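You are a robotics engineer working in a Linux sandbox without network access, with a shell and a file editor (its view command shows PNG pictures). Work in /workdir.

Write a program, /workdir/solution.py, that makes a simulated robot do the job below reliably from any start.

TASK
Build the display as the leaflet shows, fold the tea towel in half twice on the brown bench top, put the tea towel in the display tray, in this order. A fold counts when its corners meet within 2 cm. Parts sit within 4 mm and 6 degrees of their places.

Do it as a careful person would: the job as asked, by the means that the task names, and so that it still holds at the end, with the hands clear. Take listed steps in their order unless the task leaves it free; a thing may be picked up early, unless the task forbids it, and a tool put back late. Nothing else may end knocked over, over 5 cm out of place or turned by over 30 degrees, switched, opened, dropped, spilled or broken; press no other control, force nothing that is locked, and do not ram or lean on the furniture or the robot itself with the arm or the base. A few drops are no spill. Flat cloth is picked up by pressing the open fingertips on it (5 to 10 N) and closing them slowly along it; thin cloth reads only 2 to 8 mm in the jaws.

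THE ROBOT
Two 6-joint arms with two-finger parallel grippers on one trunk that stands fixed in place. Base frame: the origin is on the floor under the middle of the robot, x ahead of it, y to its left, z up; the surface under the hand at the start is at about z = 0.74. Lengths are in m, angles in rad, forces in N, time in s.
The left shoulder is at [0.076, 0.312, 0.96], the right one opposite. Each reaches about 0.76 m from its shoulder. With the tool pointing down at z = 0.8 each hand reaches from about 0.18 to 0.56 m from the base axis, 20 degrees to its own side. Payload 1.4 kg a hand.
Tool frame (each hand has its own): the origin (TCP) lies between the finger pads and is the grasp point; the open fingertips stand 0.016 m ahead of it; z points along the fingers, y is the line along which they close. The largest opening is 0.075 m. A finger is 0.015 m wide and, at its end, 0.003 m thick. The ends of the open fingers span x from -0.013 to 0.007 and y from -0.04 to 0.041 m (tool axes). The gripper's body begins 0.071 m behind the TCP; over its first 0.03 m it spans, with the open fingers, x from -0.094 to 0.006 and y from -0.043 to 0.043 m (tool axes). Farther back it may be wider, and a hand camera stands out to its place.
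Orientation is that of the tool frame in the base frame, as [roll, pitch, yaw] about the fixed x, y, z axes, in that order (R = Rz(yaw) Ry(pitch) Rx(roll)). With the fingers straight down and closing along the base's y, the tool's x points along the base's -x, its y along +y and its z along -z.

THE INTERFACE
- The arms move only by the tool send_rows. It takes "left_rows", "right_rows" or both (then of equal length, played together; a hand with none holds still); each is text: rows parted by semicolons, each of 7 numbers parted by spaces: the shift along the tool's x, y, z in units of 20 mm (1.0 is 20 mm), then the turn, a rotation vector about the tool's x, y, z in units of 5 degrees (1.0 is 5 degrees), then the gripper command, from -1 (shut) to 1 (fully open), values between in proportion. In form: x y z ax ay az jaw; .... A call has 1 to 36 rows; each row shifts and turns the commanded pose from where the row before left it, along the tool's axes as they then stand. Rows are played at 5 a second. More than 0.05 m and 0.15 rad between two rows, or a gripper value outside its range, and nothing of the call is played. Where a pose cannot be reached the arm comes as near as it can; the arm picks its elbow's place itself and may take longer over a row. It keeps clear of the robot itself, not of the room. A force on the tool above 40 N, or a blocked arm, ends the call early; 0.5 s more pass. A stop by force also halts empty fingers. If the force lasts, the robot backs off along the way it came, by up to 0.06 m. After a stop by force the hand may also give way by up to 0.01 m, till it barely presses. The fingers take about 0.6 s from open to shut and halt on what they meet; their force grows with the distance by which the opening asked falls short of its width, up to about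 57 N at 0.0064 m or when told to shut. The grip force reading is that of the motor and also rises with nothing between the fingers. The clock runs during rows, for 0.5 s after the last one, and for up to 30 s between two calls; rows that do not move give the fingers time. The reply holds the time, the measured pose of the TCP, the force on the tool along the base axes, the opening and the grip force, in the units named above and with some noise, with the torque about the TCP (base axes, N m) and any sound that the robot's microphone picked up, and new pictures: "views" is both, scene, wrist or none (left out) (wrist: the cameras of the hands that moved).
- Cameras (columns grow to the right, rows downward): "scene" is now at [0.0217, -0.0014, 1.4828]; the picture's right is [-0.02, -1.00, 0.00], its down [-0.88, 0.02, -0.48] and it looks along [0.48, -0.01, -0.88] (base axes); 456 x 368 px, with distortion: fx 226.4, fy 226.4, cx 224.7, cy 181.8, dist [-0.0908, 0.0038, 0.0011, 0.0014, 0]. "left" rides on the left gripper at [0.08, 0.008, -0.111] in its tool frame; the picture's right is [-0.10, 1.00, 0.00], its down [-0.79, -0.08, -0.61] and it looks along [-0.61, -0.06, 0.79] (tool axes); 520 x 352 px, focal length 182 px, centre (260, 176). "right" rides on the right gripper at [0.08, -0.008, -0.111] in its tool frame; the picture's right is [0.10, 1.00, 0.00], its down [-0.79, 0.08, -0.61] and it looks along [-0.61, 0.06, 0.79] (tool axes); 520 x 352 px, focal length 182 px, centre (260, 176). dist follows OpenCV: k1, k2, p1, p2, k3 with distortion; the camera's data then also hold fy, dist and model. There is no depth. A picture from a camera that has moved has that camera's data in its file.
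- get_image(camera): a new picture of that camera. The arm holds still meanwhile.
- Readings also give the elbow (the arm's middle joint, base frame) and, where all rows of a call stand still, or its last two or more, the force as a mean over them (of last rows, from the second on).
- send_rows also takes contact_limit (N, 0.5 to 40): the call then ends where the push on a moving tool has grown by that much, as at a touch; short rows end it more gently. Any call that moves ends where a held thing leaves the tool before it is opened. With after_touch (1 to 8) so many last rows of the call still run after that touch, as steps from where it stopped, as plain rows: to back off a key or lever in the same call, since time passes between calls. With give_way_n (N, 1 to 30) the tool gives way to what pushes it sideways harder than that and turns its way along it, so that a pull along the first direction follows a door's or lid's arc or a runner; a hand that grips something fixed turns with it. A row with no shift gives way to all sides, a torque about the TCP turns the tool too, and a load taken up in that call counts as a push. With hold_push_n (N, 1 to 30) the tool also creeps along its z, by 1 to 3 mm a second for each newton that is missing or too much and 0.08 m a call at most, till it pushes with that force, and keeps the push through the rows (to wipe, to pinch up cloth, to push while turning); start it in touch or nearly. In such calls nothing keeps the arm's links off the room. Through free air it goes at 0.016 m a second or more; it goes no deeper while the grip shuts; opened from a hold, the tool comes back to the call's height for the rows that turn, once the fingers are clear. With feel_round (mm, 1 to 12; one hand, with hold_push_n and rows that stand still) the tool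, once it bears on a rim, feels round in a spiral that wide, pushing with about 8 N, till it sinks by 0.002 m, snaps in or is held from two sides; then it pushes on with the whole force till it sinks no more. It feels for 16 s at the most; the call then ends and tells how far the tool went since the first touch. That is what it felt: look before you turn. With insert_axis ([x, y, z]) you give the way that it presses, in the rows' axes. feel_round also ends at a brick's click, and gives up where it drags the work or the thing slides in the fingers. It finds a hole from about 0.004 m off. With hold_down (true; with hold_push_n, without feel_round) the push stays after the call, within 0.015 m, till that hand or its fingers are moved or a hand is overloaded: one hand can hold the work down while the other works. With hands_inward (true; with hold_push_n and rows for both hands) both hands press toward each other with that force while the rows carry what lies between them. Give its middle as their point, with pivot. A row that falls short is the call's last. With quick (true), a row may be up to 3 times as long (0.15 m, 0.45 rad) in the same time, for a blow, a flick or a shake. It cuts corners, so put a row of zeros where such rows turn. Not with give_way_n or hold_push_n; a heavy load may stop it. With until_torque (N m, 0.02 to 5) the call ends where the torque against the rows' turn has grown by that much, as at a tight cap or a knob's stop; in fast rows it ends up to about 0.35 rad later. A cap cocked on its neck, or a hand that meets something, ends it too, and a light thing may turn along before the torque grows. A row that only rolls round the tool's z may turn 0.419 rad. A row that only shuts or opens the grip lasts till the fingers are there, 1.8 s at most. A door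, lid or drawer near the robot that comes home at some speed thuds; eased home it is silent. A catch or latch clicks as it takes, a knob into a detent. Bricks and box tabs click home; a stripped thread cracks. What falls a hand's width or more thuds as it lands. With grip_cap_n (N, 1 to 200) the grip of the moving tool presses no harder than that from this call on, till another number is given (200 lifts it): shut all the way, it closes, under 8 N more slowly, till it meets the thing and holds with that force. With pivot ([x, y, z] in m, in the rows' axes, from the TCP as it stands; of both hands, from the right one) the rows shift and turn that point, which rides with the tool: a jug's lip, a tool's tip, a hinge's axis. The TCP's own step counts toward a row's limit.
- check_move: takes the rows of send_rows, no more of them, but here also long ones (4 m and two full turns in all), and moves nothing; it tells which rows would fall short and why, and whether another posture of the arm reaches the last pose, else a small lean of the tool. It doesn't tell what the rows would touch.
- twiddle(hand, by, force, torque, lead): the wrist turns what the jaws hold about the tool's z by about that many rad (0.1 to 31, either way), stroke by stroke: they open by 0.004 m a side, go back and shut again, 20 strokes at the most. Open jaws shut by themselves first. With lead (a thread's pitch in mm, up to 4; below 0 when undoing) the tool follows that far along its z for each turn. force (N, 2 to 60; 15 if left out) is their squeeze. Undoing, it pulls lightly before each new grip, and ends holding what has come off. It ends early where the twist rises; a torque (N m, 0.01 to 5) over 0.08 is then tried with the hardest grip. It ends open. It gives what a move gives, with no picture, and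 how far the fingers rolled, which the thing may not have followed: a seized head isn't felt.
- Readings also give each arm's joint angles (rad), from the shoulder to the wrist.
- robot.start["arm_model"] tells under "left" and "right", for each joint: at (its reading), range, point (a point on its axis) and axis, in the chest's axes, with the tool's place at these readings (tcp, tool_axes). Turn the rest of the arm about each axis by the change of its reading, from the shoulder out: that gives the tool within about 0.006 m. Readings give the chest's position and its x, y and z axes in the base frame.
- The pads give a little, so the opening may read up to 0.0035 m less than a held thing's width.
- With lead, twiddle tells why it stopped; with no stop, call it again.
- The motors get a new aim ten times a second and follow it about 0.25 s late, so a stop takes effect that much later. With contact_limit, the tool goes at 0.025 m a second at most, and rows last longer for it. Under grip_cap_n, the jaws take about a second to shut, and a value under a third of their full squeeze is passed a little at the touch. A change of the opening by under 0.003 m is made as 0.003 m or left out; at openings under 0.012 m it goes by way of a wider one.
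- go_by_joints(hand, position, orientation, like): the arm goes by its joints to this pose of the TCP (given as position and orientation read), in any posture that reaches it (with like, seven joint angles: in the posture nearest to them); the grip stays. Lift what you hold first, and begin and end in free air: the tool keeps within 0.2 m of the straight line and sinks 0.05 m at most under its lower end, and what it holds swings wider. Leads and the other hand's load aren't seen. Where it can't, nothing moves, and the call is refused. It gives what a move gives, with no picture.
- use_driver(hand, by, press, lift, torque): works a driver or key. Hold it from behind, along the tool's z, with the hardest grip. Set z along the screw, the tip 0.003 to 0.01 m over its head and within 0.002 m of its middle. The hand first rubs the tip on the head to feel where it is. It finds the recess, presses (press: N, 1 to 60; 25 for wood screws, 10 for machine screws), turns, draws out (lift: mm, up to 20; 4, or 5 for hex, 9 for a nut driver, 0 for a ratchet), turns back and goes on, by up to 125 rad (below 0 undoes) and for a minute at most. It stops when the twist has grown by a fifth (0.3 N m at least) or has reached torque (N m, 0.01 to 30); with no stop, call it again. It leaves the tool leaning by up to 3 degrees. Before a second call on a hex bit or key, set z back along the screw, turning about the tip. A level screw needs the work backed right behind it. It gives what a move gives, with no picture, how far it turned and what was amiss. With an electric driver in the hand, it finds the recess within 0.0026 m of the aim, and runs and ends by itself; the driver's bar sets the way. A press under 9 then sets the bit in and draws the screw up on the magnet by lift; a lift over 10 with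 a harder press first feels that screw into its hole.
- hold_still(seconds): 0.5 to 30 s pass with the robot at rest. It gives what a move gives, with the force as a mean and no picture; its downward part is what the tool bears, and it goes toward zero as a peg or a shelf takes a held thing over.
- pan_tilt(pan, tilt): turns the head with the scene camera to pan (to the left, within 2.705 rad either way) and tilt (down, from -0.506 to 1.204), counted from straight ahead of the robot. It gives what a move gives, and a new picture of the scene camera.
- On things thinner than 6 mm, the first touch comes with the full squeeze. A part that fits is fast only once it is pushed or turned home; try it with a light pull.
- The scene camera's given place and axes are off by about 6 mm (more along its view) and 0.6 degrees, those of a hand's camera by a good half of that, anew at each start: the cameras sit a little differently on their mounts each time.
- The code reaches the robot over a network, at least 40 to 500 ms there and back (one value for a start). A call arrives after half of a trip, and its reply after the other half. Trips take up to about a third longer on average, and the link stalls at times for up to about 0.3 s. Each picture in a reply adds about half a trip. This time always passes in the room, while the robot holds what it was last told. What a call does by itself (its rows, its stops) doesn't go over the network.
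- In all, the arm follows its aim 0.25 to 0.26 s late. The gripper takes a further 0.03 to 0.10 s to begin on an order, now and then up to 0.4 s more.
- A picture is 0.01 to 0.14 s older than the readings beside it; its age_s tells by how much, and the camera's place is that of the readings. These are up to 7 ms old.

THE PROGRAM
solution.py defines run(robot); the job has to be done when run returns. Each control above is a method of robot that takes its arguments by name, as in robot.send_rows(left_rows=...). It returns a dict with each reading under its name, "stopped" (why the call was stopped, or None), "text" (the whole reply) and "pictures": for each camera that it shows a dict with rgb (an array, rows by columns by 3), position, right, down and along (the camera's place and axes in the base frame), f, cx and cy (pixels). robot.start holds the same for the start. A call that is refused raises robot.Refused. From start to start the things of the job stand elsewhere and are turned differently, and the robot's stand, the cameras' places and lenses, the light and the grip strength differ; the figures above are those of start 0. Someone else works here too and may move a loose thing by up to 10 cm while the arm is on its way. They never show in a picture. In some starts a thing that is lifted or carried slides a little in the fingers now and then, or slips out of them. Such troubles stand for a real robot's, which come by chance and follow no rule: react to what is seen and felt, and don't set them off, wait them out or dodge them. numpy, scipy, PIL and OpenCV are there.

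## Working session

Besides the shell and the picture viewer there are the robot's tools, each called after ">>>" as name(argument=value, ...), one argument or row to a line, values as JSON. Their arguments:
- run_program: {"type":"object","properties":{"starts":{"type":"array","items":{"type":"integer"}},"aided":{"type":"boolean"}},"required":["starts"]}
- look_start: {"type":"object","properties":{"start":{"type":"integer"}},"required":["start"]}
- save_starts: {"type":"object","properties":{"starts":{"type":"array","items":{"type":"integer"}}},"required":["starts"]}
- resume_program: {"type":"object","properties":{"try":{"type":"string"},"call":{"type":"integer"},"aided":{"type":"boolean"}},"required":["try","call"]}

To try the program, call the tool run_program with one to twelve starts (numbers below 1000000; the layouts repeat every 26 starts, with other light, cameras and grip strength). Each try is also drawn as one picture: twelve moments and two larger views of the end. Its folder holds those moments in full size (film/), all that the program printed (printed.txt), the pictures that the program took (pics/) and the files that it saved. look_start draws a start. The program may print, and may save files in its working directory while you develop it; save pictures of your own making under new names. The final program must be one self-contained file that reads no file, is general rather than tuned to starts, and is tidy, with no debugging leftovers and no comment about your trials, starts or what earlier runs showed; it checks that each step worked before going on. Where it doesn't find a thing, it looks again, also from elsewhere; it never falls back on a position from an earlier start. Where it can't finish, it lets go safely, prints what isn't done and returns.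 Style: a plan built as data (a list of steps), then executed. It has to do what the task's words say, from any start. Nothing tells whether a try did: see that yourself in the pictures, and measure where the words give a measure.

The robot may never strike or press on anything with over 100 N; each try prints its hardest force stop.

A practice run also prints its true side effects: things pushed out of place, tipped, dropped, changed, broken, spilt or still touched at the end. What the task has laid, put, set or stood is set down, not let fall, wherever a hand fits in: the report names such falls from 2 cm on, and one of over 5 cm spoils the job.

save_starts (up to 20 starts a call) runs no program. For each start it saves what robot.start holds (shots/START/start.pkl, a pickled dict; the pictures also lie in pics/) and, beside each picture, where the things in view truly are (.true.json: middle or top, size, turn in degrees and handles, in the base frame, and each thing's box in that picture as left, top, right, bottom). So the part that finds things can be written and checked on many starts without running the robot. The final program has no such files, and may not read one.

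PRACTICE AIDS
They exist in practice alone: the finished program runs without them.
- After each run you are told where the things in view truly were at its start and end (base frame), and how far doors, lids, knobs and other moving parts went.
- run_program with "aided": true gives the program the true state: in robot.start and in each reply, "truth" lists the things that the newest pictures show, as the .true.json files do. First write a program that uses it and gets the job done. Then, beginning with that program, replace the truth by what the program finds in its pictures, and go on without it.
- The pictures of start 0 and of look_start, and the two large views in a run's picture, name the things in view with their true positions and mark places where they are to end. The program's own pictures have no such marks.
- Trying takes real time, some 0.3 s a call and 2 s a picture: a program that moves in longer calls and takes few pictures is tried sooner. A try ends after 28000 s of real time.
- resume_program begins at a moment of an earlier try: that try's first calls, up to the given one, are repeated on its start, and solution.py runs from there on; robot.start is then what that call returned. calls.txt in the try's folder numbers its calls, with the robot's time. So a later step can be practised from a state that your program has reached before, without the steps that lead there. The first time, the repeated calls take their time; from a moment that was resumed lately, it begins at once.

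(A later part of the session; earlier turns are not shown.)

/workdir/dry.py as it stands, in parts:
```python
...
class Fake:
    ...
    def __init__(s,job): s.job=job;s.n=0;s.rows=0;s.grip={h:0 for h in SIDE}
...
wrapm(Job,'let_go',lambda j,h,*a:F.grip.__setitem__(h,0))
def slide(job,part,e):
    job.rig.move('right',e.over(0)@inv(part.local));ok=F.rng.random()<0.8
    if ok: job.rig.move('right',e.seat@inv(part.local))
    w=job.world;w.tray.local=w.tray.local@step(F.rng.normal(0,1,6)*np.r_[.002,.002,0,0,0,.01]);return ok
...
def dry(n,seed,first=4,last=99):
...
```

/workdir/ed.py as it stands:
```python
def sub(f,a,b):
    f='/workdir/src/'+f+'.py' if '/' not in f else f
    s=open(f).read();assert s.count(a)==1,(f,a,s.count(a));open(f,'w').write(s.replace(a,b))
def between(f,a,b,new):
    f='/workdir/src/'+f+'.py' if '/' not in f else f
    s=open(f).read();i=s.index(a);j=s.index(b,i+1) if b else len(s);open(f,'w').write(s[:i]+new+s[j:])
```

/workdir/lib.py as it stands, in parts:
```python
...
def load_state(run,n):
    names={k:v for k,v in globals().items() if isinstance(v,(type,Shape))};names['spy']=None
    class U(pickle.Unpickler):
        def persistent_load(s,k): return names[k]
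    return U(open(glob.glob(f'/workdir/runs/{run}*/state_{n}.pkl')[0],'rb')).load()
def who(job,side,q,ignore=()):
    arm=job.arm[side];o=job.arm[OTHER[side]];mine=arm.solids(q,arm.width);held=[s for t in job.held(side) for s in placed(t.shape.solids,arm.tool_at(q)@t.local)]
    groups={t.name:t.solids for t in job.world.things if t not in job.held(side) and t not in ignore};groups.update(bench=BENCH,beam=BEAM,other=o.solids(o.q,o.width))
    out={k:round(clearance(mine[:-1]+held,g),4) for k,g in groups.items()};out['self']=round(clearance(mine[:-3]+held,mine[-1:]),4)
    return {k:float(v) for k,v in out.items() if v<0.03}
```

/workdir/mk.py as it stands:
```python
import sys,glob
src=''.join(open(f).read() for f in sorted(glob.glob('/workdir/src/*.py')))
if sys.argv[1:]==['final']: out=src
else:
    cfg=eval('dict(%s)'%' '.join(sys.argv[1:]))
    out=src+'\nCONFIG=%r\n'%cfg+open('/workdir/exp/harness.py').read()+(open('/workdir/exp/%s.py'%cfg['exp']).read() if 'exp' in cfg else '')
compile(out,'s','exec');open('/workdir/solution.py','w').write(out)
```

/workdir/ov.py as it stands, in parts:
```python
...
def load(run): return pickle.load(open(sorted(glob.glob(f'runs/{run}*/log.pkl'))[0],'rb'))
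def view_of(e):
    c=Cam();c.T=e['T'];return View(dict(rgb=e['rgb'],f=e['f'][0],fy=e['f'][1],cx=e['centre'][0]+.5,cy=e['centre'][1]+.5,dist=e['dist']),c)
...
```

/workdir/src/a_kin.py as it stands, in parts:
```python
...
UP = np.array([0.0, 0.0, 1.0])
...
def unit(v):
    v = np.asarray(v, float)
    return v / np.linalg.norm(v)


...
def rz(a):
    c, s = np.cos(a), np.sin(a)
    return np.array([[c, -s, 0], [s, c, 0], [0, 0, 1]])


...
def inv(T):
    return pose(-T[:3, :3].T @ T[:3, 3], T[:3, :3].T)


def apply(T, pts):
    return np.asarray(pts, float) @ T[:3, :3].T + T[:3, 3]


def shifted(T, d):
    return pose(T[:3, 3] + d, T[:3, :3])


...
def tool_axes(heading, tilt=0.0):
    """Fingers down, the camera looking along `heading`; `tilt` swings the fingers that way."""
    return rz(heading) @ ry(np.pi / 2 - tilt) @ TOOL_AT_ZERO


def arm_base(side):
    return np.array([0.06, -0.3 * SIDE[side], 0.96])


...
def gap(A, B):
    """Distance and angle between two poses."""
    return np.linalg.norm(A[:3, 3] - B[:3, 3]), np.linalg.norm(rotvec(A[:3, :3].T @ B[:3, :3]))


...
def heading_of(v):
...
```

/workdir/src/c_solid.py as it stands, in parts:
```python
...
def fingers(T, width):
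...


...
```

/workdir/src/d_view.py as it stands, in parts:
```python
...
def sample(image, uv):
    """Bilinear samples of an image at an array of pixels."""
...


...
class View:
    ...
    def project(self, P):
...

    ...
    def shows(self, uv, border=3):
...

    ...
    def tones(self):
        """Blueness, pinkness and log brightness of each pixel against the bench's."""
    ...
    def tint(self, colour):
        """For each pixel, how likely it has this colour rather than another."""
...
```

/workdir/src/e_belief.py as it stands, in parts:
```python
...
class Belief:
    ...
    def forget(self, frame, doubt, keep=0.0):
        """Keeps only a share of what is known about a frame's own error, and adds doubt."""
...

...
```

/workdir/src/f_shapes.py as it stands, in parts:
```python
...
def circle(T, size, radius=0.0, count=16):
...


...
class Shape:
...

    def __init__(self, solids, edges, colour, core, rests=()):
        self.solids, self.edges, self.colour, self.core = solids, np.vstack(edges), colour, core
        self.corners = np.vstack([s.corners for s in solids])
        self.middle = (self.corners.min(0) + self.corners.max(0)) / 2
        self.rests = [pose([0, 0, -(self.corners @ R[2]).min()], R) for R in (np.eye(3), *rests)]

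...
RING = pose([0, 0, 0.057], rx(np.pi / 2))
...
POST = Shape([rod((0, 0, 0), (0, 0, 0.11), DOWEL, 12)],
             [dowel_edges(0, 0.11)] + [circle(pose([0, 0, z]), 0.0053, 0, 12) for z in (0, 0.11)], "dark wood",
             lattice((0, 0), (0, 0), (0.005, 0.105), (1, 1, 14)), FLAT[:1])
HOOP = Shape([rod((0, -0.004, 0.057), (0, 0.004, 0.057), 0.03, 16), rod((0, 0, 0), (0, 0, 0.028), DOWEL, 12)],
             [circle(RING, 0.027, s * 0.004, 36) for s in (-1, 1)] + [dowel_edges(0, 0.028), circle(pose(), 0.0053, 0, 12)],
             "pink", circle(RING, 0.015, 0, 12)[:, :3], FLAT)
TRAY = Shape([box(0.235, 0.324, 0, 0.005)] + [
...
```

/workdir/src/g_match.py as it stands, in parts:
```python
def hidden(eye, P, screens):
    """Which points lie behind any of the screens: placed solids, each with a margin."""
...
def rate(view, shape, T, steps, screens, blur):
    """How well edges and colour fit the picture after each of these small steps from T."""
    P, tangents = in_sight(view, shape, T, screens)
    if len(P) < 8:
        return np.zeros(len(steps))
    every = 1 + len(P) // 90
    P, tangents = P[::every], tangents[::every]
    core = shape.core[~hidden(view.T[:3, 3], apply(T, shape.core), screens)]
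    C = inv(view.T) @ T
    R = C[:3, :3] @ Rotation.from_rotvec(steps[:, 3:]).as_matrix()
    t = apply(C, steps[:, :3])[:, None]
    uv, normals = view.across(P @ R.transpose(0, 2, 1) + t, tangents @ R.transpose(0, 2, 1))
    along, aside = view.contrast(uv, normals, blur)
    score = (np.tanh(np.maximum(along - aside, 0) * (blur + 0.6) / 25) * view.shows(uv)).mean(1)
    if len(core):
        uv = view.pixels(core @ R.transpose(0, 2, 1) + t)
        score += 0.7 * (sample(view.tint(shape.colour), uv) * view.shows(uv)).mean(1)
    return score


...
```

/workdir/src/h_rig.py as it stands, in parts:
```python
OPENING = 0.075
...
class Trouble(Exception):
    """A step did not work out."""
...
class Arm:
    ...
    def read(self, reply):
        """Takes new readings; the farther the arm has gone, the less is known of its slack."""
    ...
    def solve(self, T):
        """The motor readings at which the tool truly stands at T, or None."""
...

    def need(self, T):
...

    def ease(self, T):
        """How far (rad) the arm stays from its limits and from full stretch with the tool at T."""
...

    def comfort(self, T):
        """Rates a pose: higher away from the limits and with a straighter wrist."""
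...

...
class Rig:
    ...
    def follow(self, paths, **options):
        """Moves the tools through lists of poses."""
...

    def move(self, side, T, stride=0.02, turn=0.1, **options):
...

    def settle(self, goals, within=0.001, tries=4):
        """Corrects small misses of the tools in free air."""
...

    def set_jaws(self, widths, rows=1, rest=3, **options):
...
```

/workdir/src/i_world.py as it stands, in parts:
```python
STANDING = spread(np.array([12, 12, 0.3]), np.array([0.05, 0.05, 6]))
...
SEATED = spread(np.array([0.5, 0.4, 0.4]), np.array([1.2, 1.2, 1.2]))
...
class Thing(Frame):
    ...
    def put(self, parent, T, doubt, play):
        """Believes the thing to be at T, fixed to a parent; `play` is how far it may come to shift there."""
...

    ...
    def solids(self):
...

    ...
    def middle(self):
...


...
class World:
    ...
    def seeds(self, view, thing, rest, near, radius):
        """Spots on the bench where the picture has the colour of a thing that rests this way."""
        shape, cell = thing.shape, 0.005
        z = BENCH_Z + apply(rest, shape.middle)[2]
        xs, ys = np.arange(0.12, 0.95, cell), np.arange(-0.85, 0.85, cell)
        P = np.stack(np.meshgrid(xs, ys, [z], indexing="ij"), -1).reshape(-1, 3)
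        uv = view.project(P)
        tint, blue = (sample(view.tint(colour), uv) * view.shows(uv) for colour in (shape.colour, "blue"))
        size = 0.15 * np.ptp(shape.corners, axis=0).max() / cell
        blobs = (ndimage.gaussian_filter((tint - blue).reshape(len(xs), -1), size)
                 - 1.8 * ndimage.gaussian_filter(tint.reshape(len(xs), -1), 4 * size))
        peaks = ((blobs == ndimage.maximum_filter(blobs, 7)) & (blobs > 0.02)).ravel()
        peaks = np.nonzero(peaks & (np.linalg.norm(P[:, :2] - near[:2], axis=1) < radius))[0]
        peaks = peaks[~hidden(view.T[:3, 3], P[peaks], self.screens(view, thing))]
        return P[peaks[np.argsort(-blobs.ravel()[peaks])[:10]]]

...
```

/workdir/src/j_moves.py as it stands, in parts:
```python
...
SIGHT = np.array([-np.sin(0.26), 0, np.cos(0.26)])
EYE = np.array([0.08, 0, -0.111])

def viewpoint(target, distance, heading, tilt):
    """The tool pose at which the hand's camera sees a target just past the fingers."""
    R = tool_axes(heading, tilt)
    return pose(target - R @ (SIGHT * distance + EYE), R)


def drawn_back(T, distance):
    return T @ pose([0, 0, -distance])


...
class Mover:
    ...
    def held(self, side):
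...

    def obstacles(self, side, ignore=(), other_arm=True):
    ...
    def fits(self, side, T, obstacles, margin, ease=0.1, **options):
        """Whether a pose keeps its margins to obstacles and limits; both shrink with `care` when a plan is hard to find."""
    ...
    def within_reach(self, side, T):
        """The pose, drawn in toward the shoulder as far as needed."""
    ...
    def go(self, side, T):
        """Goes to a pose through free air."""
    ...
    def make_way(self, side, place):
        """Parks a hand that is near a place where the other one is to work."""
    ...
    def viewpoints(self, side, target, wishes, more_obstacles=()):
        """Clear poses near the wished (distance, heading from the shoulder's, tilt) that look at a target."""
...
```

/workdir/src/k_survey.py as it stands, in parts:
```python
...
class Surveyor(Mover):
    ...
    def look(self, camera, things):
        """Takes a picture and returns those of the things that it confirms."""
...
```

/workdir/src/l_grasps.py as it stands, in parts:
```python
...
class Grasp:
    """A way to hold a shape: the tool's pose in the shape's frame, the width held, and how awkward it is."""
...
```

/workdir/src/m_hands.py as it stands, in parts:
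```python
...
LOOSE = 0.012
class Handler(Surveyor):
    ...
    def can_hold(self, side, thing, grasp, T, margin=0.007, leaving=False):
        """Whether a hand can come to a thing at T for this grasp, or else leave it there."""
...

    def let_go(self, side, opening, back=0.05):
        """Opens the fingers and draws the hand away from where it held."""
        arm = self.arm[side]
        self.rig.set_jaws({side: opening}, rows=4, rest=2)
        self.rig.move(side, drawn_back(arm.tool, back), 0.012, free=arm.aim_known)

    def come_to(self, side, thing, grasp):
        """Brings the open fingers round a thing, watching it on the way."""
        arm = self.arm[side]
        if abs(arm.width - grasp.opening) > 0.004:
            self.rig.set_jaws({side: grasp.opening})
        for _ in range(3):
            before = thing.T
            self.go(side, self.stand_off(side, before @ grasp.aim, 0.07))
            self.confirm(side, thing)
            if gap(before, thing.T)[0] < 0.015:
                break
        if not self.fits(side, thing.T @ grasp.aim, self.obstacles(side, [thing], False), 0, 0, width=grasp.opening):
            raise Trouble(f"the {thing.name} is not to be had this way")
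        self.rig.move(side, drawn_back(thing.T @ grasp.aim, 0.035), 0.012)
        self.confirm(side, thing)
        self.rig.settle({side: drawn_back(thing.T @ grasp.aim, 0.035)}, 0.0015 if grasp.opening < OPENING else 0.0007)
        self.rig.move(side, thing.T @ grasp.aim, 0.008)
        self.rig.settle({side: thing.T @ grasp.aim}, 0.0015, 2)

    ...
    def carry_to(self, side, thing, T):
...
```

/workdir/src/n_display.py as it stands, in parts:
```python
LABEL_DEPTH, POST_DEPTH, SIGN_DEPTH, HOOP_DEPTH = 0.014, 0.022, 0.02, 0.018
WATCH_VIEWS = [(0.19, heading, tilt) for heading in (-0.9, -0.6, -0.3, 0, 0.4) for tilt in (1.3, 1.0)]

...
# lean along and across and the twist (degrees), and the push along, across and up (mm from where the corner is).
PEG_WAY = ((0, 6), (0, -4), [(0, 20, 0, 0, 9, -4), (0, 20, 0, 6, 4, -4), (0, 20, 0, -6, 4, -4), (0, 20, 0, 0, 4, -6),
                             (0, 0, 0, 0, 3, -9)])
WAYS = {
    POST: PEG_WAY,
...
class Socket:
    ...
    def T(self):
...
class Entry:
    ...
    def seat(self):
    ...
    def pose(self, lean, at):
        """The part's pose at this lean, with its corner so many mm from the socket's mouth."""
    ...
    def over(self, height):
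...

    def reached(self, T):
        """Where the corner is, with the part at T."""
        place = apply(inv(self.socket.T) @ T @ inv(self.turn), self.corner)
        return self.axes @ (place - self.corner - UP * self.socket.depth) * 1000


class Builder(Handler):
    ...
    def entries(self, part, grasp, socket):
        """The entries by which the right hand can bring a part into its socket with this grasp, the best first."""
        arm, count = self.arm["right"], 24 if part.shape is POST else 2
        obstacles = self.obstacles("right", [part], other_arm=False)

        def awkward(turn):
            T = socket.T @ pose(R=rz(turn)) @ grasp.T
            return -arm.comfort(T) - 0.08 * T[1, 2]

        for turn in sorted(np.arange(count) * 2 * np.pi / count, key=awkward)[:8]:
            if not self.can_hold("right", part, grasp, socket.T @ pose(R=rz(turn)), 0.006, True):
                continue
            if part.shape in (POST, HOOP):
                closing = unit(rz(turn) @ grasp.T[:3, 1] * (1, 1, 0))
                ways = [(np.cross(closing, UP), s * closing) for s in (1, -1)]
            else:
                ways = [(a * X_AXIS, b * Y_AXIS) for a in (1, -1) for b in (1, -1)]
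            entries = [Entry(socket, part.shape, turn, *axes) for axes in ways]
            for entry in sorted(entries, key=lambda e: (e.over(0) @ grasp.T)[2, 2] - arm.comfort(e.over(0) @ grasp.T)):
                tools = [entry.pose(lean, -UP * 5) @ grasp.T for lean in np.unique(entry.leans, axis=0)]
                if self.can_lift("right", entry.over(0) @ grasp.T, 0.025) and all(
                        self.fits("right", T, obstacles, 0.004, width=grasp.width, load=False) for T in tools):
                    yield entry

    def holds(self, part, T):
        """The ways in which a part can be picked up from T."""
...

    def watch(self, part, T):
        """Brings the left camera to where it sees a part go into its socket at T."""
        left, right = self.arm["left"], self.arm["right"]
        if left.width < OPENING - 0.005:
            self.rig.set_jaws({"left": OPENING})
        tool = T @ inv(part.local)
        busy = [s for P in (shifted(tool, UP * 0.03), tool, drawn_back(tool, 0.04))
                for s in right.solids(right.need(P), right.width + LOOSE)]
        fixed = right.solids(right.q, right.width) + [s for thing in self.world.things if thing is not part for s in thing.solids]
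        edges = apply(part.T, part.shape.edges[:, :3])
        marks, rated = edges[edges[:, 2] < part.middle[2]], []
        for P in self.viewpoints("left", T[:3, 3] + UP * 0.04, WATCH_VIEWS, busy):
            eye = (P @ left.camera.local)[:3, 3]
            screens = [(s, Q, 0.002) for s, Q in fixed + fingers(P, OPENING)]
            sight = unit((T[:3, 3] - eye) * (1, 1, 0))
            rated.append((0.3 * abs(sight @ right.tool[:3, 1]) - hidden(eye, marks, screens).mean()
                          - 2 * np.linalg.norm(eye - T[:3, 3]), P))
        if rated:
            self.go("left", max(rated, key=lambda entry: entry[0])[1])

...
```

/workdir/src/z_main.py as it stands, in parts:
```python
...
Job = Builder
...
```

View /workdir/v/a.png

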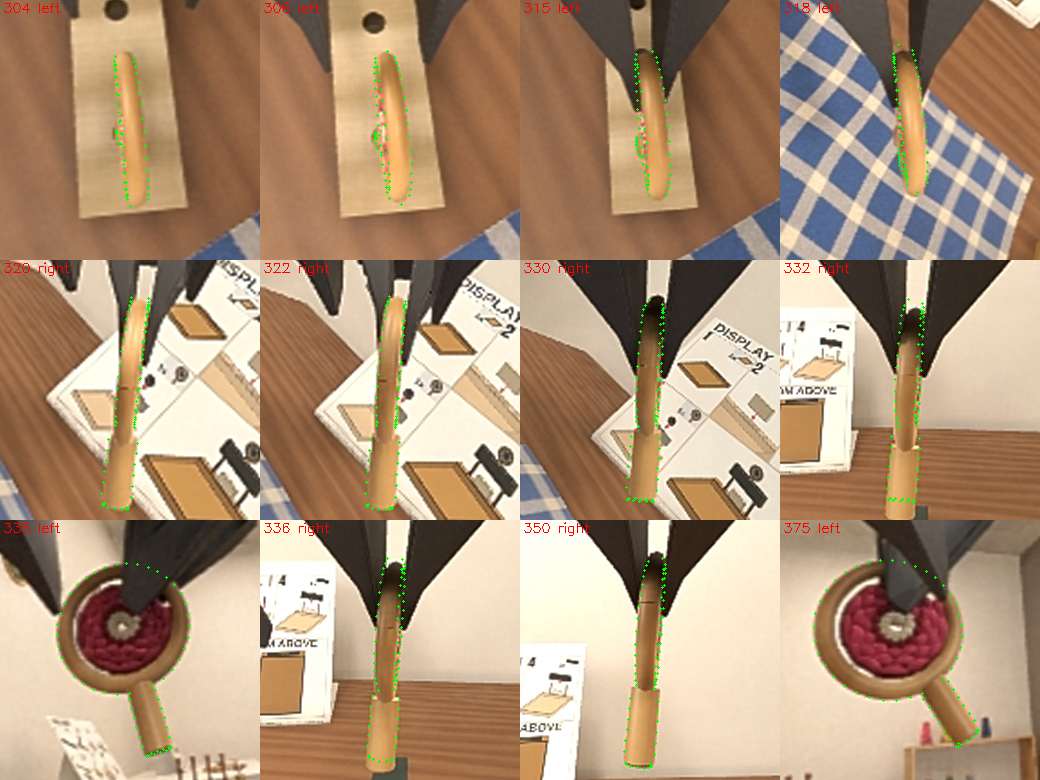

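```bash
cd /workdir && python3 - <<'E'
from ov import *
for run,n in (('024_start9',200),('024_start9',147),('024_start0',185),('024_start0',130)):
    job,_=load_state(run,n);p=job.held('right')[0]
    print(run,n,'tip in tool',apply(p.local,[0,0,0]),'top',apply(p.local,[0,0,0.11]),job.arm['right'].width)
for e in load('024_start12'):
    if e['n'] in (315,318,330,350,375): print(e['n'],{h:round(t[1],4) for h,t in e['tools'].items()})
E
python3 ov.py 025_start9 0-260 | cut -c1-300; python3 ov.py 025_start9 4 1.0 200-226
```

```text
024_start9 200 tip in tool [-0.045  0.001  0.043] top [ 0.043 -0.    -0.024] 0.0106
024_start9 147 tip in tool [-0.047  0.002  0.046] top [ 0.036 -0.    -0.025] 0.0109
024_start0 185 tip in tool [-0.039  0.002  0.048] top [ 0.045 -0.001 -0.024] 0.0106
024_start0 130 tip in tool [-0.04   0.002  0.049] top [ 0.043 -0.    -0.024] 0.0106
315 {'left': 0.0068, 'right': 0.032}
318 {'left': 0.0068, 'right': 0.032}
330 {'left': 0.0331, 'right': 0.0076}
350 {'left': 0.0745, 'right': 0.0076}
375 {'left': 0.0745, 'right': 0.0076}
204 r second post True q0.97 s1.29 n33 u2 [ 0 -2  2] yaw -89 tilt 21/21
207 l tray True q0.77 s0.95 n149 u7 [ 0 -5  1] yaw 0 tilt 0/0; label True q0.82 s1.00 n57 u25 [-1 -5  1] yaw 1 tilt 0/0; first post True q0.98 s1.13 n49 u2 [-1 -5  1] yaw -90 tilt 0/0; second post True q0.82 s0.83 n59 u4 [-1 -3  3] yaw -89 tilt 22/21
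208 r tray True q0.93 s0.93 n75 u12 [-1 -4  1] yaw 0 tilt 0/0; first post True q0.90 s1.49 n52 u1 [-1 -5  1] yaw -90 tilt 0/0; second post True q0.97 s1.21 n33 u1 [-1 -3  3] yaw -88 tilt 22/21
217 l 
220 r second post True q0.62 s1.20 n32|q0.81 s1.12 n35 u1 [-1  0  2] yaw -89 tilt 20/19
221 l tray True q0.58 s0.90 n160|q0.58 s0.87 n178 u4 [ -1 -10   1] yaw 3 tilt 0/0; label True q0.66 s0.93 n50|q0.66 s0.96 n50 u9 [ -7 -11   1] yaw 2 tilt 0/0; first post False q0.98 s1.11 n49 u86 [-7 -9  1] yaw -87 tilt 1/0; second post True q0.83 s0.81 n59 u7 [-1 -2  2] yaw -89 tilt 20/19
222 r tray True q0.81 s0.98 n68 u1 [-2 -5  1] yaw -0 tilt 0/0; label True q0.90 s1.47 n30 u0 [-1 -5  1] yaw -1 tilt 0/0; first post True q0.93 s1.51 n52 u1 [-2 -5  1] yaw 90 tilt 0/0; second post True q0.91 s1.23 n33 u1 [-1 -3  2] yaw -89 tilt 20/19
230 l 
233 r second post True q0.76 s1.19 n33 u1 [0 0 1] yaw -88 tilt 20/20
234 l tray True q0.59 s0.85 n181|q0.56 s0.90 n154 u3 [-5 -2  1] yaw 3 tilt 0/0; label True q0.70 s0.93 n50|q0.72 s0.93 n50 u11 [-12  -4   1] yaw 2 tilt 0/0; first post False q0.77 s1.11 n48 u89 [-11  -1   1] yaw -87 tilt 0/0; second post True q0.79 s0.78 n59 u3 [ 0 -1  3] yaw -88 tilt 21/20
235 r tray True q0.81 s1.00 n69 u3 [-2 -4  1] yaw -0 tilt 0/0; label True q0.85 s1.45 n29 u0 [-2 -4  1] yaw -1 tilt 0/0; first post True q0.94 s1.50 n52 u0 [-1 -4  1] yaw -90 tilt 0/0; second post True q0.91 s1.20 n33 u15 [ 0 -2  3] yaw -88 tilt 20/20
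243 l 
246 r second post True q0.64 s1.16 n33|q0.64 s1.10 n33 u3 [-1  1  2] yaw -88 tilt 21/19
247 l tray True q0.59 s0.86 n151|q0.54 s0.89 n153 u6 [ -2 -18   1] yaw 3 tilt 0/0; label True q0.84 s1.07 n50 u16 [ -4 -20   2] yaw 1 tilt 0/0; first post True q0.98 s1.11 n49 u68 [  3 -11   2] yaw -87 tilt 2/0; second post True q0.79 s0.78 n60 u7 [ 0 -1  2] yaw -88 tilt 20/19
248 r first post True q0.89 s1.48 n52 u23 [ 3 -8  1] yaw -86 tilt 1/0; second post True q0.59 s1.09 n32|q0.61 s1.15 n31 u0 [ 0 -2  2] yaw -89 tilt 20/19
256 l 
259 r second post True q0.86 s1.29 n37 u4 [-1  2  4] yaw 89 tilt 20/21
```

View /workdir/v/a.png

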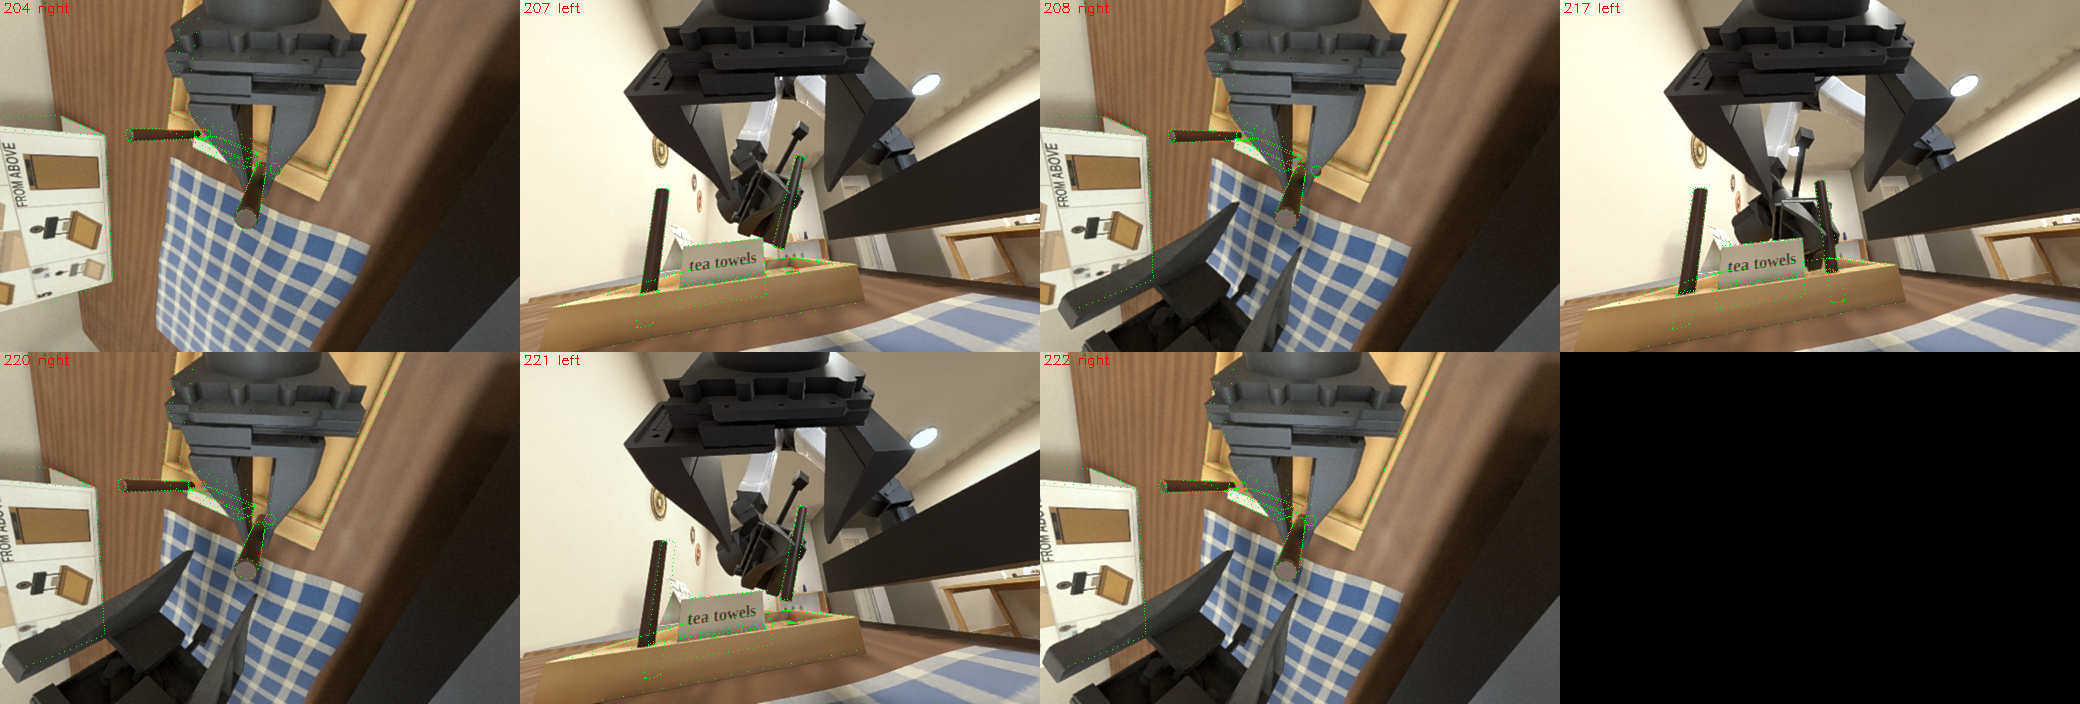

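```bash
cd /workdir && python3 - <<'E'
from ov import *
# ring colour
for run,ns in (('024_start12',(304,306,318,320,332,335,350,375)),('024_start3',(310,312))):
  for e in load(run):
    if e['n'] in ns:
        v=view_of(e);T=e['things']['hoop']
        ring=apply(T,circle(RING,0.027,0,24)[:,:3]);stem=apply(T,[[0,0,z] for z in (0.02,0.024)])
        core=apply(T,HOOP.core)
        t=sample(v.tones(),v.project(ring));print(e['n'],np.median(t,0),'core',{c:round(float(sample(v.tint(c),v.project(core)).mean()),2) for c in ('pink','pine','bench','khaki','dark wood')})
E
```

```text
304 [ 0.025 -0.18   0.583] core {'pink': 0.01, 'pine': 0.79, 'bench': 0.0, 'khaki': 0.17, 'dark wood': 0.0}
306 [ 0.003 -0.178  0.503] core {'pink': 0.01, 'pine': 0.8, 'bench': 0.05, 'khaki': 0.12, 'dark wood': 0.0}
318 [-0.035 -0.188  0.463] core {'pink': 0.01, 'pine': 0.86, 'bench': 0.0, 'khaki': 0.11, 'dark wood': 0.0}
320 [-0.076 -0.175  0.425] core {'pink': 0.02, 'pine': 0.81, 'bench': 0.0, 'khaki': 0.11, 'dark wood': 0.0}
332 [-0.142 -0.164  0.01 ] core {'pink': 0.09, 'pine': 0.53, 'bench': 0.05, 'khaki': 0.01, 'dark wood': 0.15}
335 [-0.074 -0.108 -0.162] core {'pink': 0.38, 'pine': 0.0, 'bench': 0.0, 'khaki': 0.0, 'dark wood': 0.0}
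350 [-0.296 -0.164 -0.289] core {'pink': 0.17, 'pine': 0.19, 'bench': 0.02, 'khaki': 0.0, 'dark wood': 0.42}
375 [-0.029 -0.107 -0.151] core {'pink': 0.63, 'pine': 0.0, 'bench': 0.0, 'khaki': 0.0, 'dark wood': 0.0}
310 [-0.016 -0.088  0.368] core {'pink': 0.83, 'pine': 0.0, 'bench': 0.04, 'khaki': 0.0, 'dark wood': 0.0}
312 [-0.006 -0.122  0.319] core {'pink': 0.83, 'pine': 0.0, 'bench': 0.0, 'khaki': 0.0, 'dark wood': 0.0}
```

```bash
cd /workdir && cp -r src /tmp/src_0800 && python3 - <<'E'
from ed import *
sub('f_shapes','self.solids, self.edges, self.colour, self.core = solids, np.vstack(edges), colour, core','self.solids, self.edges, self.colours, self.core = solids, np.vstack(edges), colours.split("/"), core')
sub('f_shapes','def __init__(self, solids, edges, colour, core, rests=()):','def __init__(self, solids, edges, colours, core, rests=()):')
sub('f_shapes','"pink", circle','"pink/pine", circle')
sub('g_match','score += 0.7 * (sample(view.tint(shape.colour), uv) * view.shows(uv)).mean(1)','score += 0.7 * (sum(sample(view.tint(colour), uv) for colour in shape.colours) * view.shows(uv)).mean(1)')
sub('i_world','for colour in (shape.colour, "blue"))','for colour in (shape.colours[0], "blue"))')
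sub('n_display','WATCH_VIEWS = [(0.19, heading, tilt) for heading in (-0.9, -0.6, -0.3, 0, 0.4) for tilt in (1.3, 1.0)]',
 'WATCH_VIEWS = [(0.19, heading, tilt) for heading in (-0.9, -0.6, -0.3, 0, 0.3, 0.6) for tilt in (0.95, 0.7)]')
between('n_display','PEG_WAY = ','WAYS = {','PEG_WAY = ((0, 6), (0, -4), [(0, 20, 0, 0, 9, -4), (0, 20, 0, 0, 5, -6), (0, 0, 0, 0, 3, -8)])\n')
between('n_display','    def watch(self',None,'''    def watch_poses(self, part, entry):
        """Two poses from which the left camera sees a part over its socket from different sides, the better one last."""
        left, right = self.arm["left"], self.arm["right"]
        tool, mouth = entry.seat @ inv(part.local), entry.seat[:3, 3] + UP * entry.socket.depth
        busy = [s for P in (shifted(tool, UP * 0.03), tool, drawn_back(tool, 0.04))
                for s in right.solids(right.need(P), right.width + LOOSE)]
        fixed = right.solids(right.q, right.width) + [s for thing in self.world.things if thing is not part for s in thing.solids]
        edges = apply(part.T, part.shape.edges[:, :3])
        marks, rated = edges[edges[:, 2] < part.middle[2]], []
        for P in self.viewpoints("left", mouth + UP * 0.015, WATCH_VIEWS, busy):
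            eye = (P @ left.camera.local)[:3, 3]
            screens = [(s, Q, 0.002) for s, Q in fixed + fingers(P, OPENING)]
            sight = unit(mouth - eye)
            rated.append((0.3 * abs(sight @ right.tool[:3, 1]) + 0.8 * min(-sight[2], 0.45)
                          - hidden(eye, marks, screens).mean() - 2 * np.linalg.norm(eye - mouth), sight, P))
        if not rated:
            raise Trouble(f"the left camera gets no view of the {part.name}'s place")
        best = max(rated, key=lambda view: view[0])
        other = max(rated, key=lambda view: view[0] + np.linalg.norm(np.cross(view[1], best[1])))
        return [other[2], best[2]][other is best:]

    def insert(self, part, socket):
        arm, world = self.arm["right"], self.world
        entries = list(islice(self.entries(part, Grasp(inv(part.local), arm.width), socket), 1 + socket.misses % 4))
        entry = entries[socket.misses % 4 % len(entries)]
        display = [thing for thing in world.things if world.tray in (thing, thing.parent)]
        self.make_way("left", socket.T[:3, 3])
        self.open_hand("left")
        self.carry_to("right", part, entry.over(15))
        self.look("right", display)
        for P in self.watch_poses(part, entry):
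            self.go("left", P)
            self.look("left", display + [part])
        self.look("right", display + [part])
        home = self.slide_in(part, entry)
        world.belief.forget(world.tray, STANDING / 3, 1.0)
        world.belief.forget(part, part.play / 3, 1.0)
        if home:
            self.rig.move("right", shifted(arm.tool, UP * 0.0005), free=False)
            seen = self.look("left", display + [part]) + self.look("right", display + [part])
            home = part in seen and entry.holds(part.T)
        if not home:
            socket.misses += 1
            self.rig.move("right", shifted(arm.tool, UP * (0.015 - entry.reached(part.T)[2] / 1000)), 0.003, free=False)
            return
        part.put(socket.host, entry.seat, SEATED, SEATED)
        self.let_go("right", arm.width + LOOSE)
        if part not in self.look("left", display + [part]) + self.look("right", display + [part]):
            raise Trouble(f"the {part.name} has not stayed in its place")

    def slide_in(self, part, entry):
        """Feels a part into its socket. Returns whether the hand has gone all the way."""
        grip, lean, depth = inv(part.local), entry.leans[0], entry.socket.depth * 1000
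        self.rig.move("right", entry.over(6) @ grip, 0.005)
        self.rig.settle({"right": entry.over(6) @ grip}, 0.0015, 2)
        self.rig.move("right", entry.over(-6) @ grip, 0.003, free=False)
        for goal, push in zip(entry.leans, entry.pushes):
            at, count = entry.reached(part.T), 3 + int(np.abs(goal - lean).max() / 2.5)
            poses = [entry.pose(lean + (goal - lean) * k / count, at + push * min(1, k / 3)) for k in range(1, count + 1)]
            self.rig.follow({"right": [T @ grip for T in poses]}, free=False)
            lean = goal
        at = entry.reached(part.T)
        for _ in range(4):
            if at[2] < 1 - depth or np.hypot(*at[:2]) > 10:
                break
            self.rig.move("right", entry.pose(lean, at - UP * min(12, at[2] + depth + 7)) @ grip, 0.003, free=False)
            before, at = at, entry.reached(part.T)
            if at[2] > before[2] - 1.5:
                break
        return at[2] < 4 - depth
''')
sub('n_display','''    def reached(self, T):''','''    def holds(self, T):
        """Whether a part at T sits in the socket."""
        off = inv(self.seat) @ T
        return np.hypot(*off[:2, 3]) < 0.005 and off[2, 3] < 0.004 and off[2, 2] > np.cos(0.14)

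    def reached(self, T):''')
sub('m_hands','''    def let_go(self, side, opening, back=0.05):
        """Opens the fingers and draws the hand away from where it held."""
        arm = self.arm[side]
        self.rig.set_jaws({side: opening}, rows=4, rest=2)
''','''    def open_hand(self, side, opening=OPENING, rows=1):
        for _ in range(3):
            if abs(self.arm[side].width - opening) < 0.004 or self.rig.set_jaws({side: opening}, rows, 4 - rows // 2):
                return

    def let_go(self, side, opening, back=0.05):
        """Opens the fingers and draws the hand away from where it held."""
        arm = self.arm[side]
        self.open_hand(side, opening, 4)
''')
sub('m_hands','''        if abs(arm.width - grasp.opening) > 0.004:
            self.rig.set_jaws({side: grasp.opening})
''','''        self.open_hand(side, grasp.opening)
''')
E
python3 - <<'E'
import re
s=open('/workdir/dry.py').read()
s=s.replace("def slide(job,part,e):","Entry.holds=lambda *a:True\ndef slide(job,part,e):")
open('/workdir/dry.py','w').write(s)
E
(OMP_NUM_THREADS=1 timeout 500 python3 dry.py 1 0 3 9 > v/d0.txt 2>&1 &) ; OMP_NUM_THREADS=1 timeout 500 python3 dry.py 1 12 5 7; cat v/d0.txt
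```

```text
12 | d | pL sL pR i | pL h i | pL h i | pL sL pR i | pL h i i 17s
5 | d | pL sL pR i | pL h i FAIL Trouble("the left camera gets no view of the first post's place")watch_poses < insert < g < fit < dry 3s
7 | d | pL sL pR i i | pL h i | pL h i | pL sL pR i | pL h i 22s
0 | d | pL sL pR i | pL h i | pL h i i | pL sL pR i | pL h i 16s
3 | d | pL sL pR i | pL h i i FAIL Trouble("the left camera gets no view of the first post's place")watch_poses < insert < g < fit < dry 3s
9 | d | pL sL pR i i i | pL h i i | pL h(0.5) i | pL sL pR i | pL h i 20s
```

```bash
cd /workdir && cat > t25.py <<'E'
import dry
from dry import *
def pre(j,part,entry):
    mouth=entry.seat[:3,3]+UP*entry.socket.depth;t=mouth+UP*.015;print('target',t)
    out=heading_of(t-arm_base('left'))
    for d,h,ti in WATCH_VIEWS[::3]:
        for more in (0,0.08,0.14):
            P=viewpoint(t,d+more,out+h,ti+more);T=j.within_reach('left',P);q=j.arm['left'].solve(T)
            print(h,ti,more,'pull %.2f ease %.2f'%(gap(P,T)[0],j.arm['left'].ease(T)),T[:3,3],None if q is None else (who(j,'left',q),q))
    raise Exception
f=Job.watch_poses
def g(j,p,e):
    try: return f(j,p,e)
    except Trouble: pre(j,p,e)
Job.watch_poses=g
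dry(5,1)
E
python3 t25.py
```

```text
target [ 0.429 -0.338  0.783]
-0.9 0.95 0 pull 0.10 ease 0.15 [ 0.387 -0.212  0.851] ({'other': -0.0333}, array([ 0.819,  1.159,  0.689,  0.702,  0.756, -0.909]))
-0.9 0.95 0.08 pull 0.07 ease 0.15 [ 0.428 -0.165  0.869] ({'other': -0.0285}, array([ 0.689,  1.134,  0.69 ,  0.792,  0.627, -1.031]))
-0.9 0.95 0.14 pull 0.06 ease 0.13 [ 0.456 -0.121  0.875] ({'other': -0.0044}, array([ 0.58 ,  1.151,  0.652,  0.917,  0.529, -1.173]))
-0.6 0.7 0 pull 0.12 ease 0.20 [ 0.369 -0.212  0.859] ({'other': -0.0366}, array([ 0.929,  1.048,  0.783,  0.694,  1.144, -0.612]))
-0.6 0.7 0.08 pull 0.06 ease 0.18 [ 0.402 -0.191  0.897] ({'other': -0.0355}, array([ 0.841,  0.999,  0.754,  0.737,  1.049, -0.661]))
-0.6 0.7 0.14 pull 0.02 ease 0.16 [ 0.432 -0.169  0.918] ({'other': -0.038}, array([ 0.759,  0.987,  0.716,  0.773,  0.966, -0.71 ]))
0 0.95 0 pull 0.02 ease 0.19 [ 0.401 -0.29   0.851] ({'first post': 0.0243, 'other': -0.0347}, array([ 1.027,  1.154,  0.779,  0.208,  1.566, -0.035]))
0 0.95 0.08 pull 0.00 ease 0.54 [ 0.367 -0.232  0.869] ({'other': -0.0293}, array([ 1.025,  0.784,  1.464, -0.187,  1.563, -0.035]))
0 0.95 0.14 pull 0.00 ease 0.75 [ 0.335 -0.177  0.875] ({'other': -0.0173}, array([ 1.021,  0.564,  1.882, -0.445,  1.559, -0.035]))
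0.3 0.7 0 pull 0.09 ease 0.15 [ 0.368 -0.244  0.859] ({'other': -0.0366}, array([1.077, 1.105, 0.691, 0.622, 1.792, 0.233]))
0.3 0.7 0.08 pull 0.02 ease 0.17 [ 0.35  -0.258  0.897] ({'other': -0.0383}, array([1.125, 1.022, 0.738, 0.589, 1.844, 0.252]))
0.3 0.7 0.14 pull 0.00 ease 0.40 [ 0.313 -0.231  0.918] ({'other': -0.0366}, array([1.175, 0.74 , 1.194, 0.366, 1.896, 0.273]))
5 | d | pL sL pR i | pL h i FAIL Exception()pre < g < insert < g < fit 3s
```

```bash
cd /workdir && python3 - <<'E'
from ed import *
between('n_display','WATCH_VIEWS = ','\n\n# Ways','''WATCH_VIEWS = [(heading, tilt, aside) for heading in (-0.9, -0.6, -0.3, 0, 0.3, 0.6) for tilt in (1.1, 0.9, 0.7)
               for aside in (-0.5, 0, 0.5)]
''')
between('j_moves','def viewpoint(','def drawn_back','''def viewpoint(target, distance, heading, tilt, aside=0.0):
    """The tool pose at which the hand's camera sees a target just past the fingers, or to one side of them."""
    R = tool_axes(heading, tilt)
    return pose(target - R @ SIGHT * distance, rz(aside) @ R) @ pose(-EYE)


''')
between('n_display','        for P in self.viewpoints("left", mouth','            eye = ','''        obstacles, outward = self.obstacles("left") + busy, heading_of(mouth - arm_base("left"))
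        for heading, tilt, aside in WATCH_VIEWS:
            poses = (viewpoint(mouth, distance, outward + heading, tilt, aside) for distance in np.arange(0.19, 0.44, 0.04))
            P = next((P for P in poses if self.fits("left", P, obstacles, 0.03)), None)
            if P is None:
                continue
''')
sub('n_display','''0.8 * min(-sight[2], 0.45)
''','''0.8 * min(-sight[2], 0.45) - 0.1 * abs(aside)
''')
sub('t25.py' and './t25.py',"Job.watch_poses=g\ndry(5,1)","""def g(j,p,e):
    t0=time.time();r=f(j,p,e);m=e.seat[:3,3]+UP*e.socket.depth
    print('  ',p.name,'%.1fs closing %.0f'%(time.time()-t0,np.degrees(heading_of(j.arm['right'].tool[:3,1]))%180-180),['d%.2f az%.0f el%.0f'%(np.linalg.norm(d),np.degrees(heading_of(d)),np.degrees(np.arcsin(-unit(d)[2]))) for d in [m-apply(P,EYE) for P in r]]);return r
Job.watch_poses=g
for n in sys.argv[1:]: dry(int(n),1)""")
E
python3 t25.py 5 3 0
```

```text
   label 0.9s closing -86 ['d0.31 az-98 el24', 'd0.31 az-64 el24']
   first post 1.2s closing -1 ['d0.43 az-60 el12']
   second post 0.5s closing -0 ['d0.35 az-34 el35', 'd0.23 az-103 el24']
   second post 0.5s closing -180 ['d0.23 az-120 el12', 'd0.23 az-69 el24']
   sign 0.8s closing -88 ['d0.31 az-99 el12', 'd0.31 az-65 el24']
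   hoop 0.7s closing -89 ['d0.35 az-47 el12', 'd0.27 az-99 el12']
5 | d | pL sL pR i | pL h i | pL h i i | pL sL pR i | pL h i 23s
   label 1.1s closing -86 ['d0.35 az-115 el12', 'd0.31 az-80 el24']
   first post 0.4s closing -180 ['d0.23 az-93 el24', 'd0.23 az-59 el24']
   first post 1.1s closing -179 ['d0.43 az-76 el12']
   second post 0.6s closing -180 ['d0.35 az-34 el35', 'd0.23 az-120 el24']
   sign 0.8s closing -90 ['d0.27 az-46 el24', 'd0.27 az-81 el24']
   hoop 0.9s closing -91 ['d0.39 az-46 el24', 'd0.27 az-98 el24']
3 | d | pL sL pR i | pL h i i | pL h i | pL sL pR i | pL h i(0.5) 15s
   label 1.3s closing -86 ['d0.31 az-40 el35', 'd0.27 az-92 el24']
   first post 0.6s closing -0 ['d0.23 az-36 el24', 'd0.23 az-105 el24']
   second post 0.7s closing -0 ['d0.31 az-29 el35', 'd0.23 az-114 el35']
   second post 0.7s closing -0 ['d0.23 az-114 el24', 'd0.23 az-63 el35']
   sign 1.2s closing -91 ['d0.31 az-23 el24', 'd0.27 az-92 el24']
   hoop 0.9s closing -91 ['d0.31 az-41 el12', 'd0.27 az-110 el24']
0 | d | pL sL pR i | pL h i | pL h i i | pL sL pR i | pL h i 23s
```

```bash
cd /workdir && python3 - <<'E'
from ed import *
sub('n_display','- 0.08 * T[1, 2]','- 0.25 * T[1, 2]')
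E
(OMP_NUM_THREADS=1 python3 t25.py 5 3 > v/d0.txt &) ; OMP_NUM_THREADS=1 python3 t25.py 1 2 | grep -v 'label\|sign'; sleep 3; grep -v 'label\|sign' v/d0.txt;  python3 mk.py "last=9"
```

```text
   first post 0.3s closing -30 ['d0.23 az-85 el12', 'd0.27 az-51 el24']
   first post 0.2s closing -31 ['d0.23 az-85 el12', 'd0.27 az-33 el24']
   second post 0.3s closing -1 ['d0.23 az-110 el12', 'd0.23 az-58 el24']
   hoop 0.5s closing -91 ['d0.35 az-54 el24', 'd0.23 az-89 el12']
   hoop 0.5s closing -92 ['d0.19 az-89 el12', 'd0.23 az-71 el24']
1 | d | pL sL pR i i | pL h i i | pL h i | pL sL pR i | pL h i i 13s
   first post 0.5s closing -17 ['d0.39 az-62 el12']
   second post 0.4s closing -0 ['d0.27 az-104 el24', 'd0.19 az-53 el12']
   hoop 0.4s closing -91 ['d0.35 az-48 el12', 'd0.35 az-82 el24']
2 | d | pL sL pR i | pL h i | pL h i(0.5) | pL sL pR i | pL h i 26s
   first post 1.5s closing -1 ['d0.43 az-60 el12']
   second post 0.7s closing -0 ['d0.35 az-34 el35', 'd0.23 az-103 el24']
   second post 0.7s closing -180 ['d0.23 az-120 el12', 'd0.23 az-69 el24']
   hoop 0.8s closing -89 ['d0.35 az-47 el12', 'd0.27 az-99 el12']
5 | d | pL sL pR i | pL h i | pL h i i | pL sL pR i | pL h i 28s
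```

```bash
cd /workdir && cat > t26.py <<'E'
from dry import *
f=Job.insert
def g(j,p,s):
    if p.shape is POST:
        a=j.arm['right'];G=inv(p.local);print(s.T[:3,3])
        gr=Grasp(G,a.width)
        for turn in np.arange(24)*np.pi/12:
            T=s.T@pose(R=rz(turn))@G
            if a.ease(T)>-0.2: print('%.0f ease %.2f comfort %.2f hold %d'%(np.degrees(heading_of(T[:3,2])),a.ease(T),a.comfort(T),j.can_hold('right',p,gr,s.T@pose(R=rz(turn)),0.006,True)),a.solve(T),who(j,'right',a.solve(T),[p]))
        print([ '%.0f'%np.degrees(heading_of((e.seat@G)[:3,2])) for e in j.entries(p,gr,s)])
        raise Exception
    return f(j,p,s)
Job.insert=g
dry(int(sys.argv[1]),1)
E
python3 t26.py 5
```

```text
[ 0.429 -0.338  0.746]
-90 ease 0.57 comfort 0.26 hold 1 [ 0.356  0.986  1.562  0.965  2.463 -0.904] {'tray': -0.0138, 'label': 0.0131, 'bench': 0.01}
-75 ease 0.57 comfort 0.24 hold 0 [ 0.385  0.808  1.928  0.467  2.541 -1.283] {'tray': -0.0139, 'label': 0.0092, 'bench': 0.01}
-60 ease 0.30 comfort 0.16 hold 0 [ 0.383  0.672  2.281 -0.152  2.536 -1.763] {'tray': -0.0138, 'label': 0.0045, 'bench': 0.01}
-45 ease -0.17 comfort -0.17 hold 0 [ 0.336  0.644  2.565 -0.785  2.41  -2.234] {'tray': -0.0139, 'label': -0.0006, 'bench': 0.01}
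45 ease 0.05 comfort -0.10 hold 0 [-0.577  0.655  2.348 -0.287  0.585  2.006] {'tray': -0.0139, 'label': -0.0006, 'bench': 0.01}
60 ease 0.52 comfort 0.22 hold 0 [-0.587  0.773  2.004  0.349  0.557  1.516] {'tray': -0.0138, 'label': 0.0045, 'bench': 0.01}
75 ease 0.59 comfort 0.25 hold 0 [-0.564  0.948  1.639  0.873  0.623  1.112] {'tray': -0.0139, 'label': 0.0091, 'bench': 0.01}
90 ease 0.26 comfort 0.17 hold 0 [-0.519  1.133  1.269  1.279  0.737  0.824] {'tray': -0.0138, 'label': 0.013, 'bench': 0.01}
105 ease -0.09 comfort -0.09 hold 0 [-0.459  1.342  0.85   1.63   0.872  0.619] {'tray': -0.0139, 'label': 0.0141, 'bench': 0.01}
-120 ease -0.17 comfort -0.17 hold 0 [ 0.245  1.397  0.739  1.707  2.205 -0.443] {'tray': -0.0138, 'label': 0.0118, 'bench': 0.01}
-105 ease 0.18 comfort 0.11 hold 0 [ 0.307  1.174  1.188  1.353  2.343 -0.636] {'tray': -0.0139, 'label': 0.0138, 'bench': 0.01}
['-90', '-90']
5 | d | pL sL pR i | pL h FAIL Exception()g < fit < dry 5s
```

```bash
cd /workdir && python3 - <<'E'
from ed import *
sub('n_display','socket.T @ pose(R=rz(turn)), 0.006, True)','socket.T @ pose(R=rz(turn)), 0.003, True)')
E
(OMP_NUM_THREADS=1 python3 t25.py 5 3 8 > v/d0.txt &) ; OMP_NUM_THREADS=1 python3 t25.py 4 2 6| grep -v 'label\|sign\|hoop'; sleep 9; grep -v 'label\|sign\|hoop' v/d0.txt;  python3 mk.py "last=9"
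```

```text
   first post 0.2s closing -15 ['d0.23 az-25 el12', 'd0.23 az-76 el24']
   second post 0.3s closing -180 ['d0.35 az-33 el35', 'd0.23 az-102 el24']
4 | d | pL sL pR i i | pL h(0.5) i | pL h i | pL sL pR i | pL h i i 17s
   first post 0.1s closing -17 ['d0.23 az-45 el12', 'd0.27 az-62 el24']
   second post 0.3s closing -60 ['d0.35 az-53 el35', 'd0.23 az-87 el24']
2 | d | pL sL pR i | pL h i | pL h i | pL sL pR i | pL h i 11s
   first post 0.1s closing -13 ['d0.31 az-46 el24', 'd0.23 az-63 el12']
   second post 0.3s closing -0 ['d0.35 az-54 el35', 'd0.23 az-88 el24']
6 | d | pL sL pR i i | pL h i | pL h i | pL sL pR i i | pL h i 21s
   first post 0.3s closing -16 ['d0.23 az-94 el12', 'd0.23 az-60 el24']
   second post 0.4s closing -0 ['d0.35 az-34 el35', 'd0.23 az-103 el24']
   second post 0.4s closing -180 ['d0.23 az-120 el12', 'd0.23 az-69 el24']
5 | d | pL sL pR i | pL h i | pL h i i | pL sL pR i | pL h i 18s
   first post 0.3s closing -180 ['d0.23 az-93 el24', 'd0.23 az-59 el24']
   first post 0.3s closing -14 ['d0.23 az-94 el24', 'd0.23 az-42 el24']
   second post 0.4s closing -165 ['d0.31 az-34 el35', 'd0.23 az-120 el24']
3 | d | pL sL pR i | pL h i i | pL h i | pL sL pR i | pL h i 11s
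   first post 0.3s closing -179 ['d0.23 az-109 el12', 'd0.23 az-40 el35']
   first post 0.3s closing -15 ['d0.23 az-91 el24', 'd0.23 az-40 el24']
   second post 0.4s closing -165 ['d0.31 az-32 el35', 'd0.23 az-118 el35']
8 | d | pL sL pR i | pL h i i | pL h i | pL sL pR i | pL h i 17s
```

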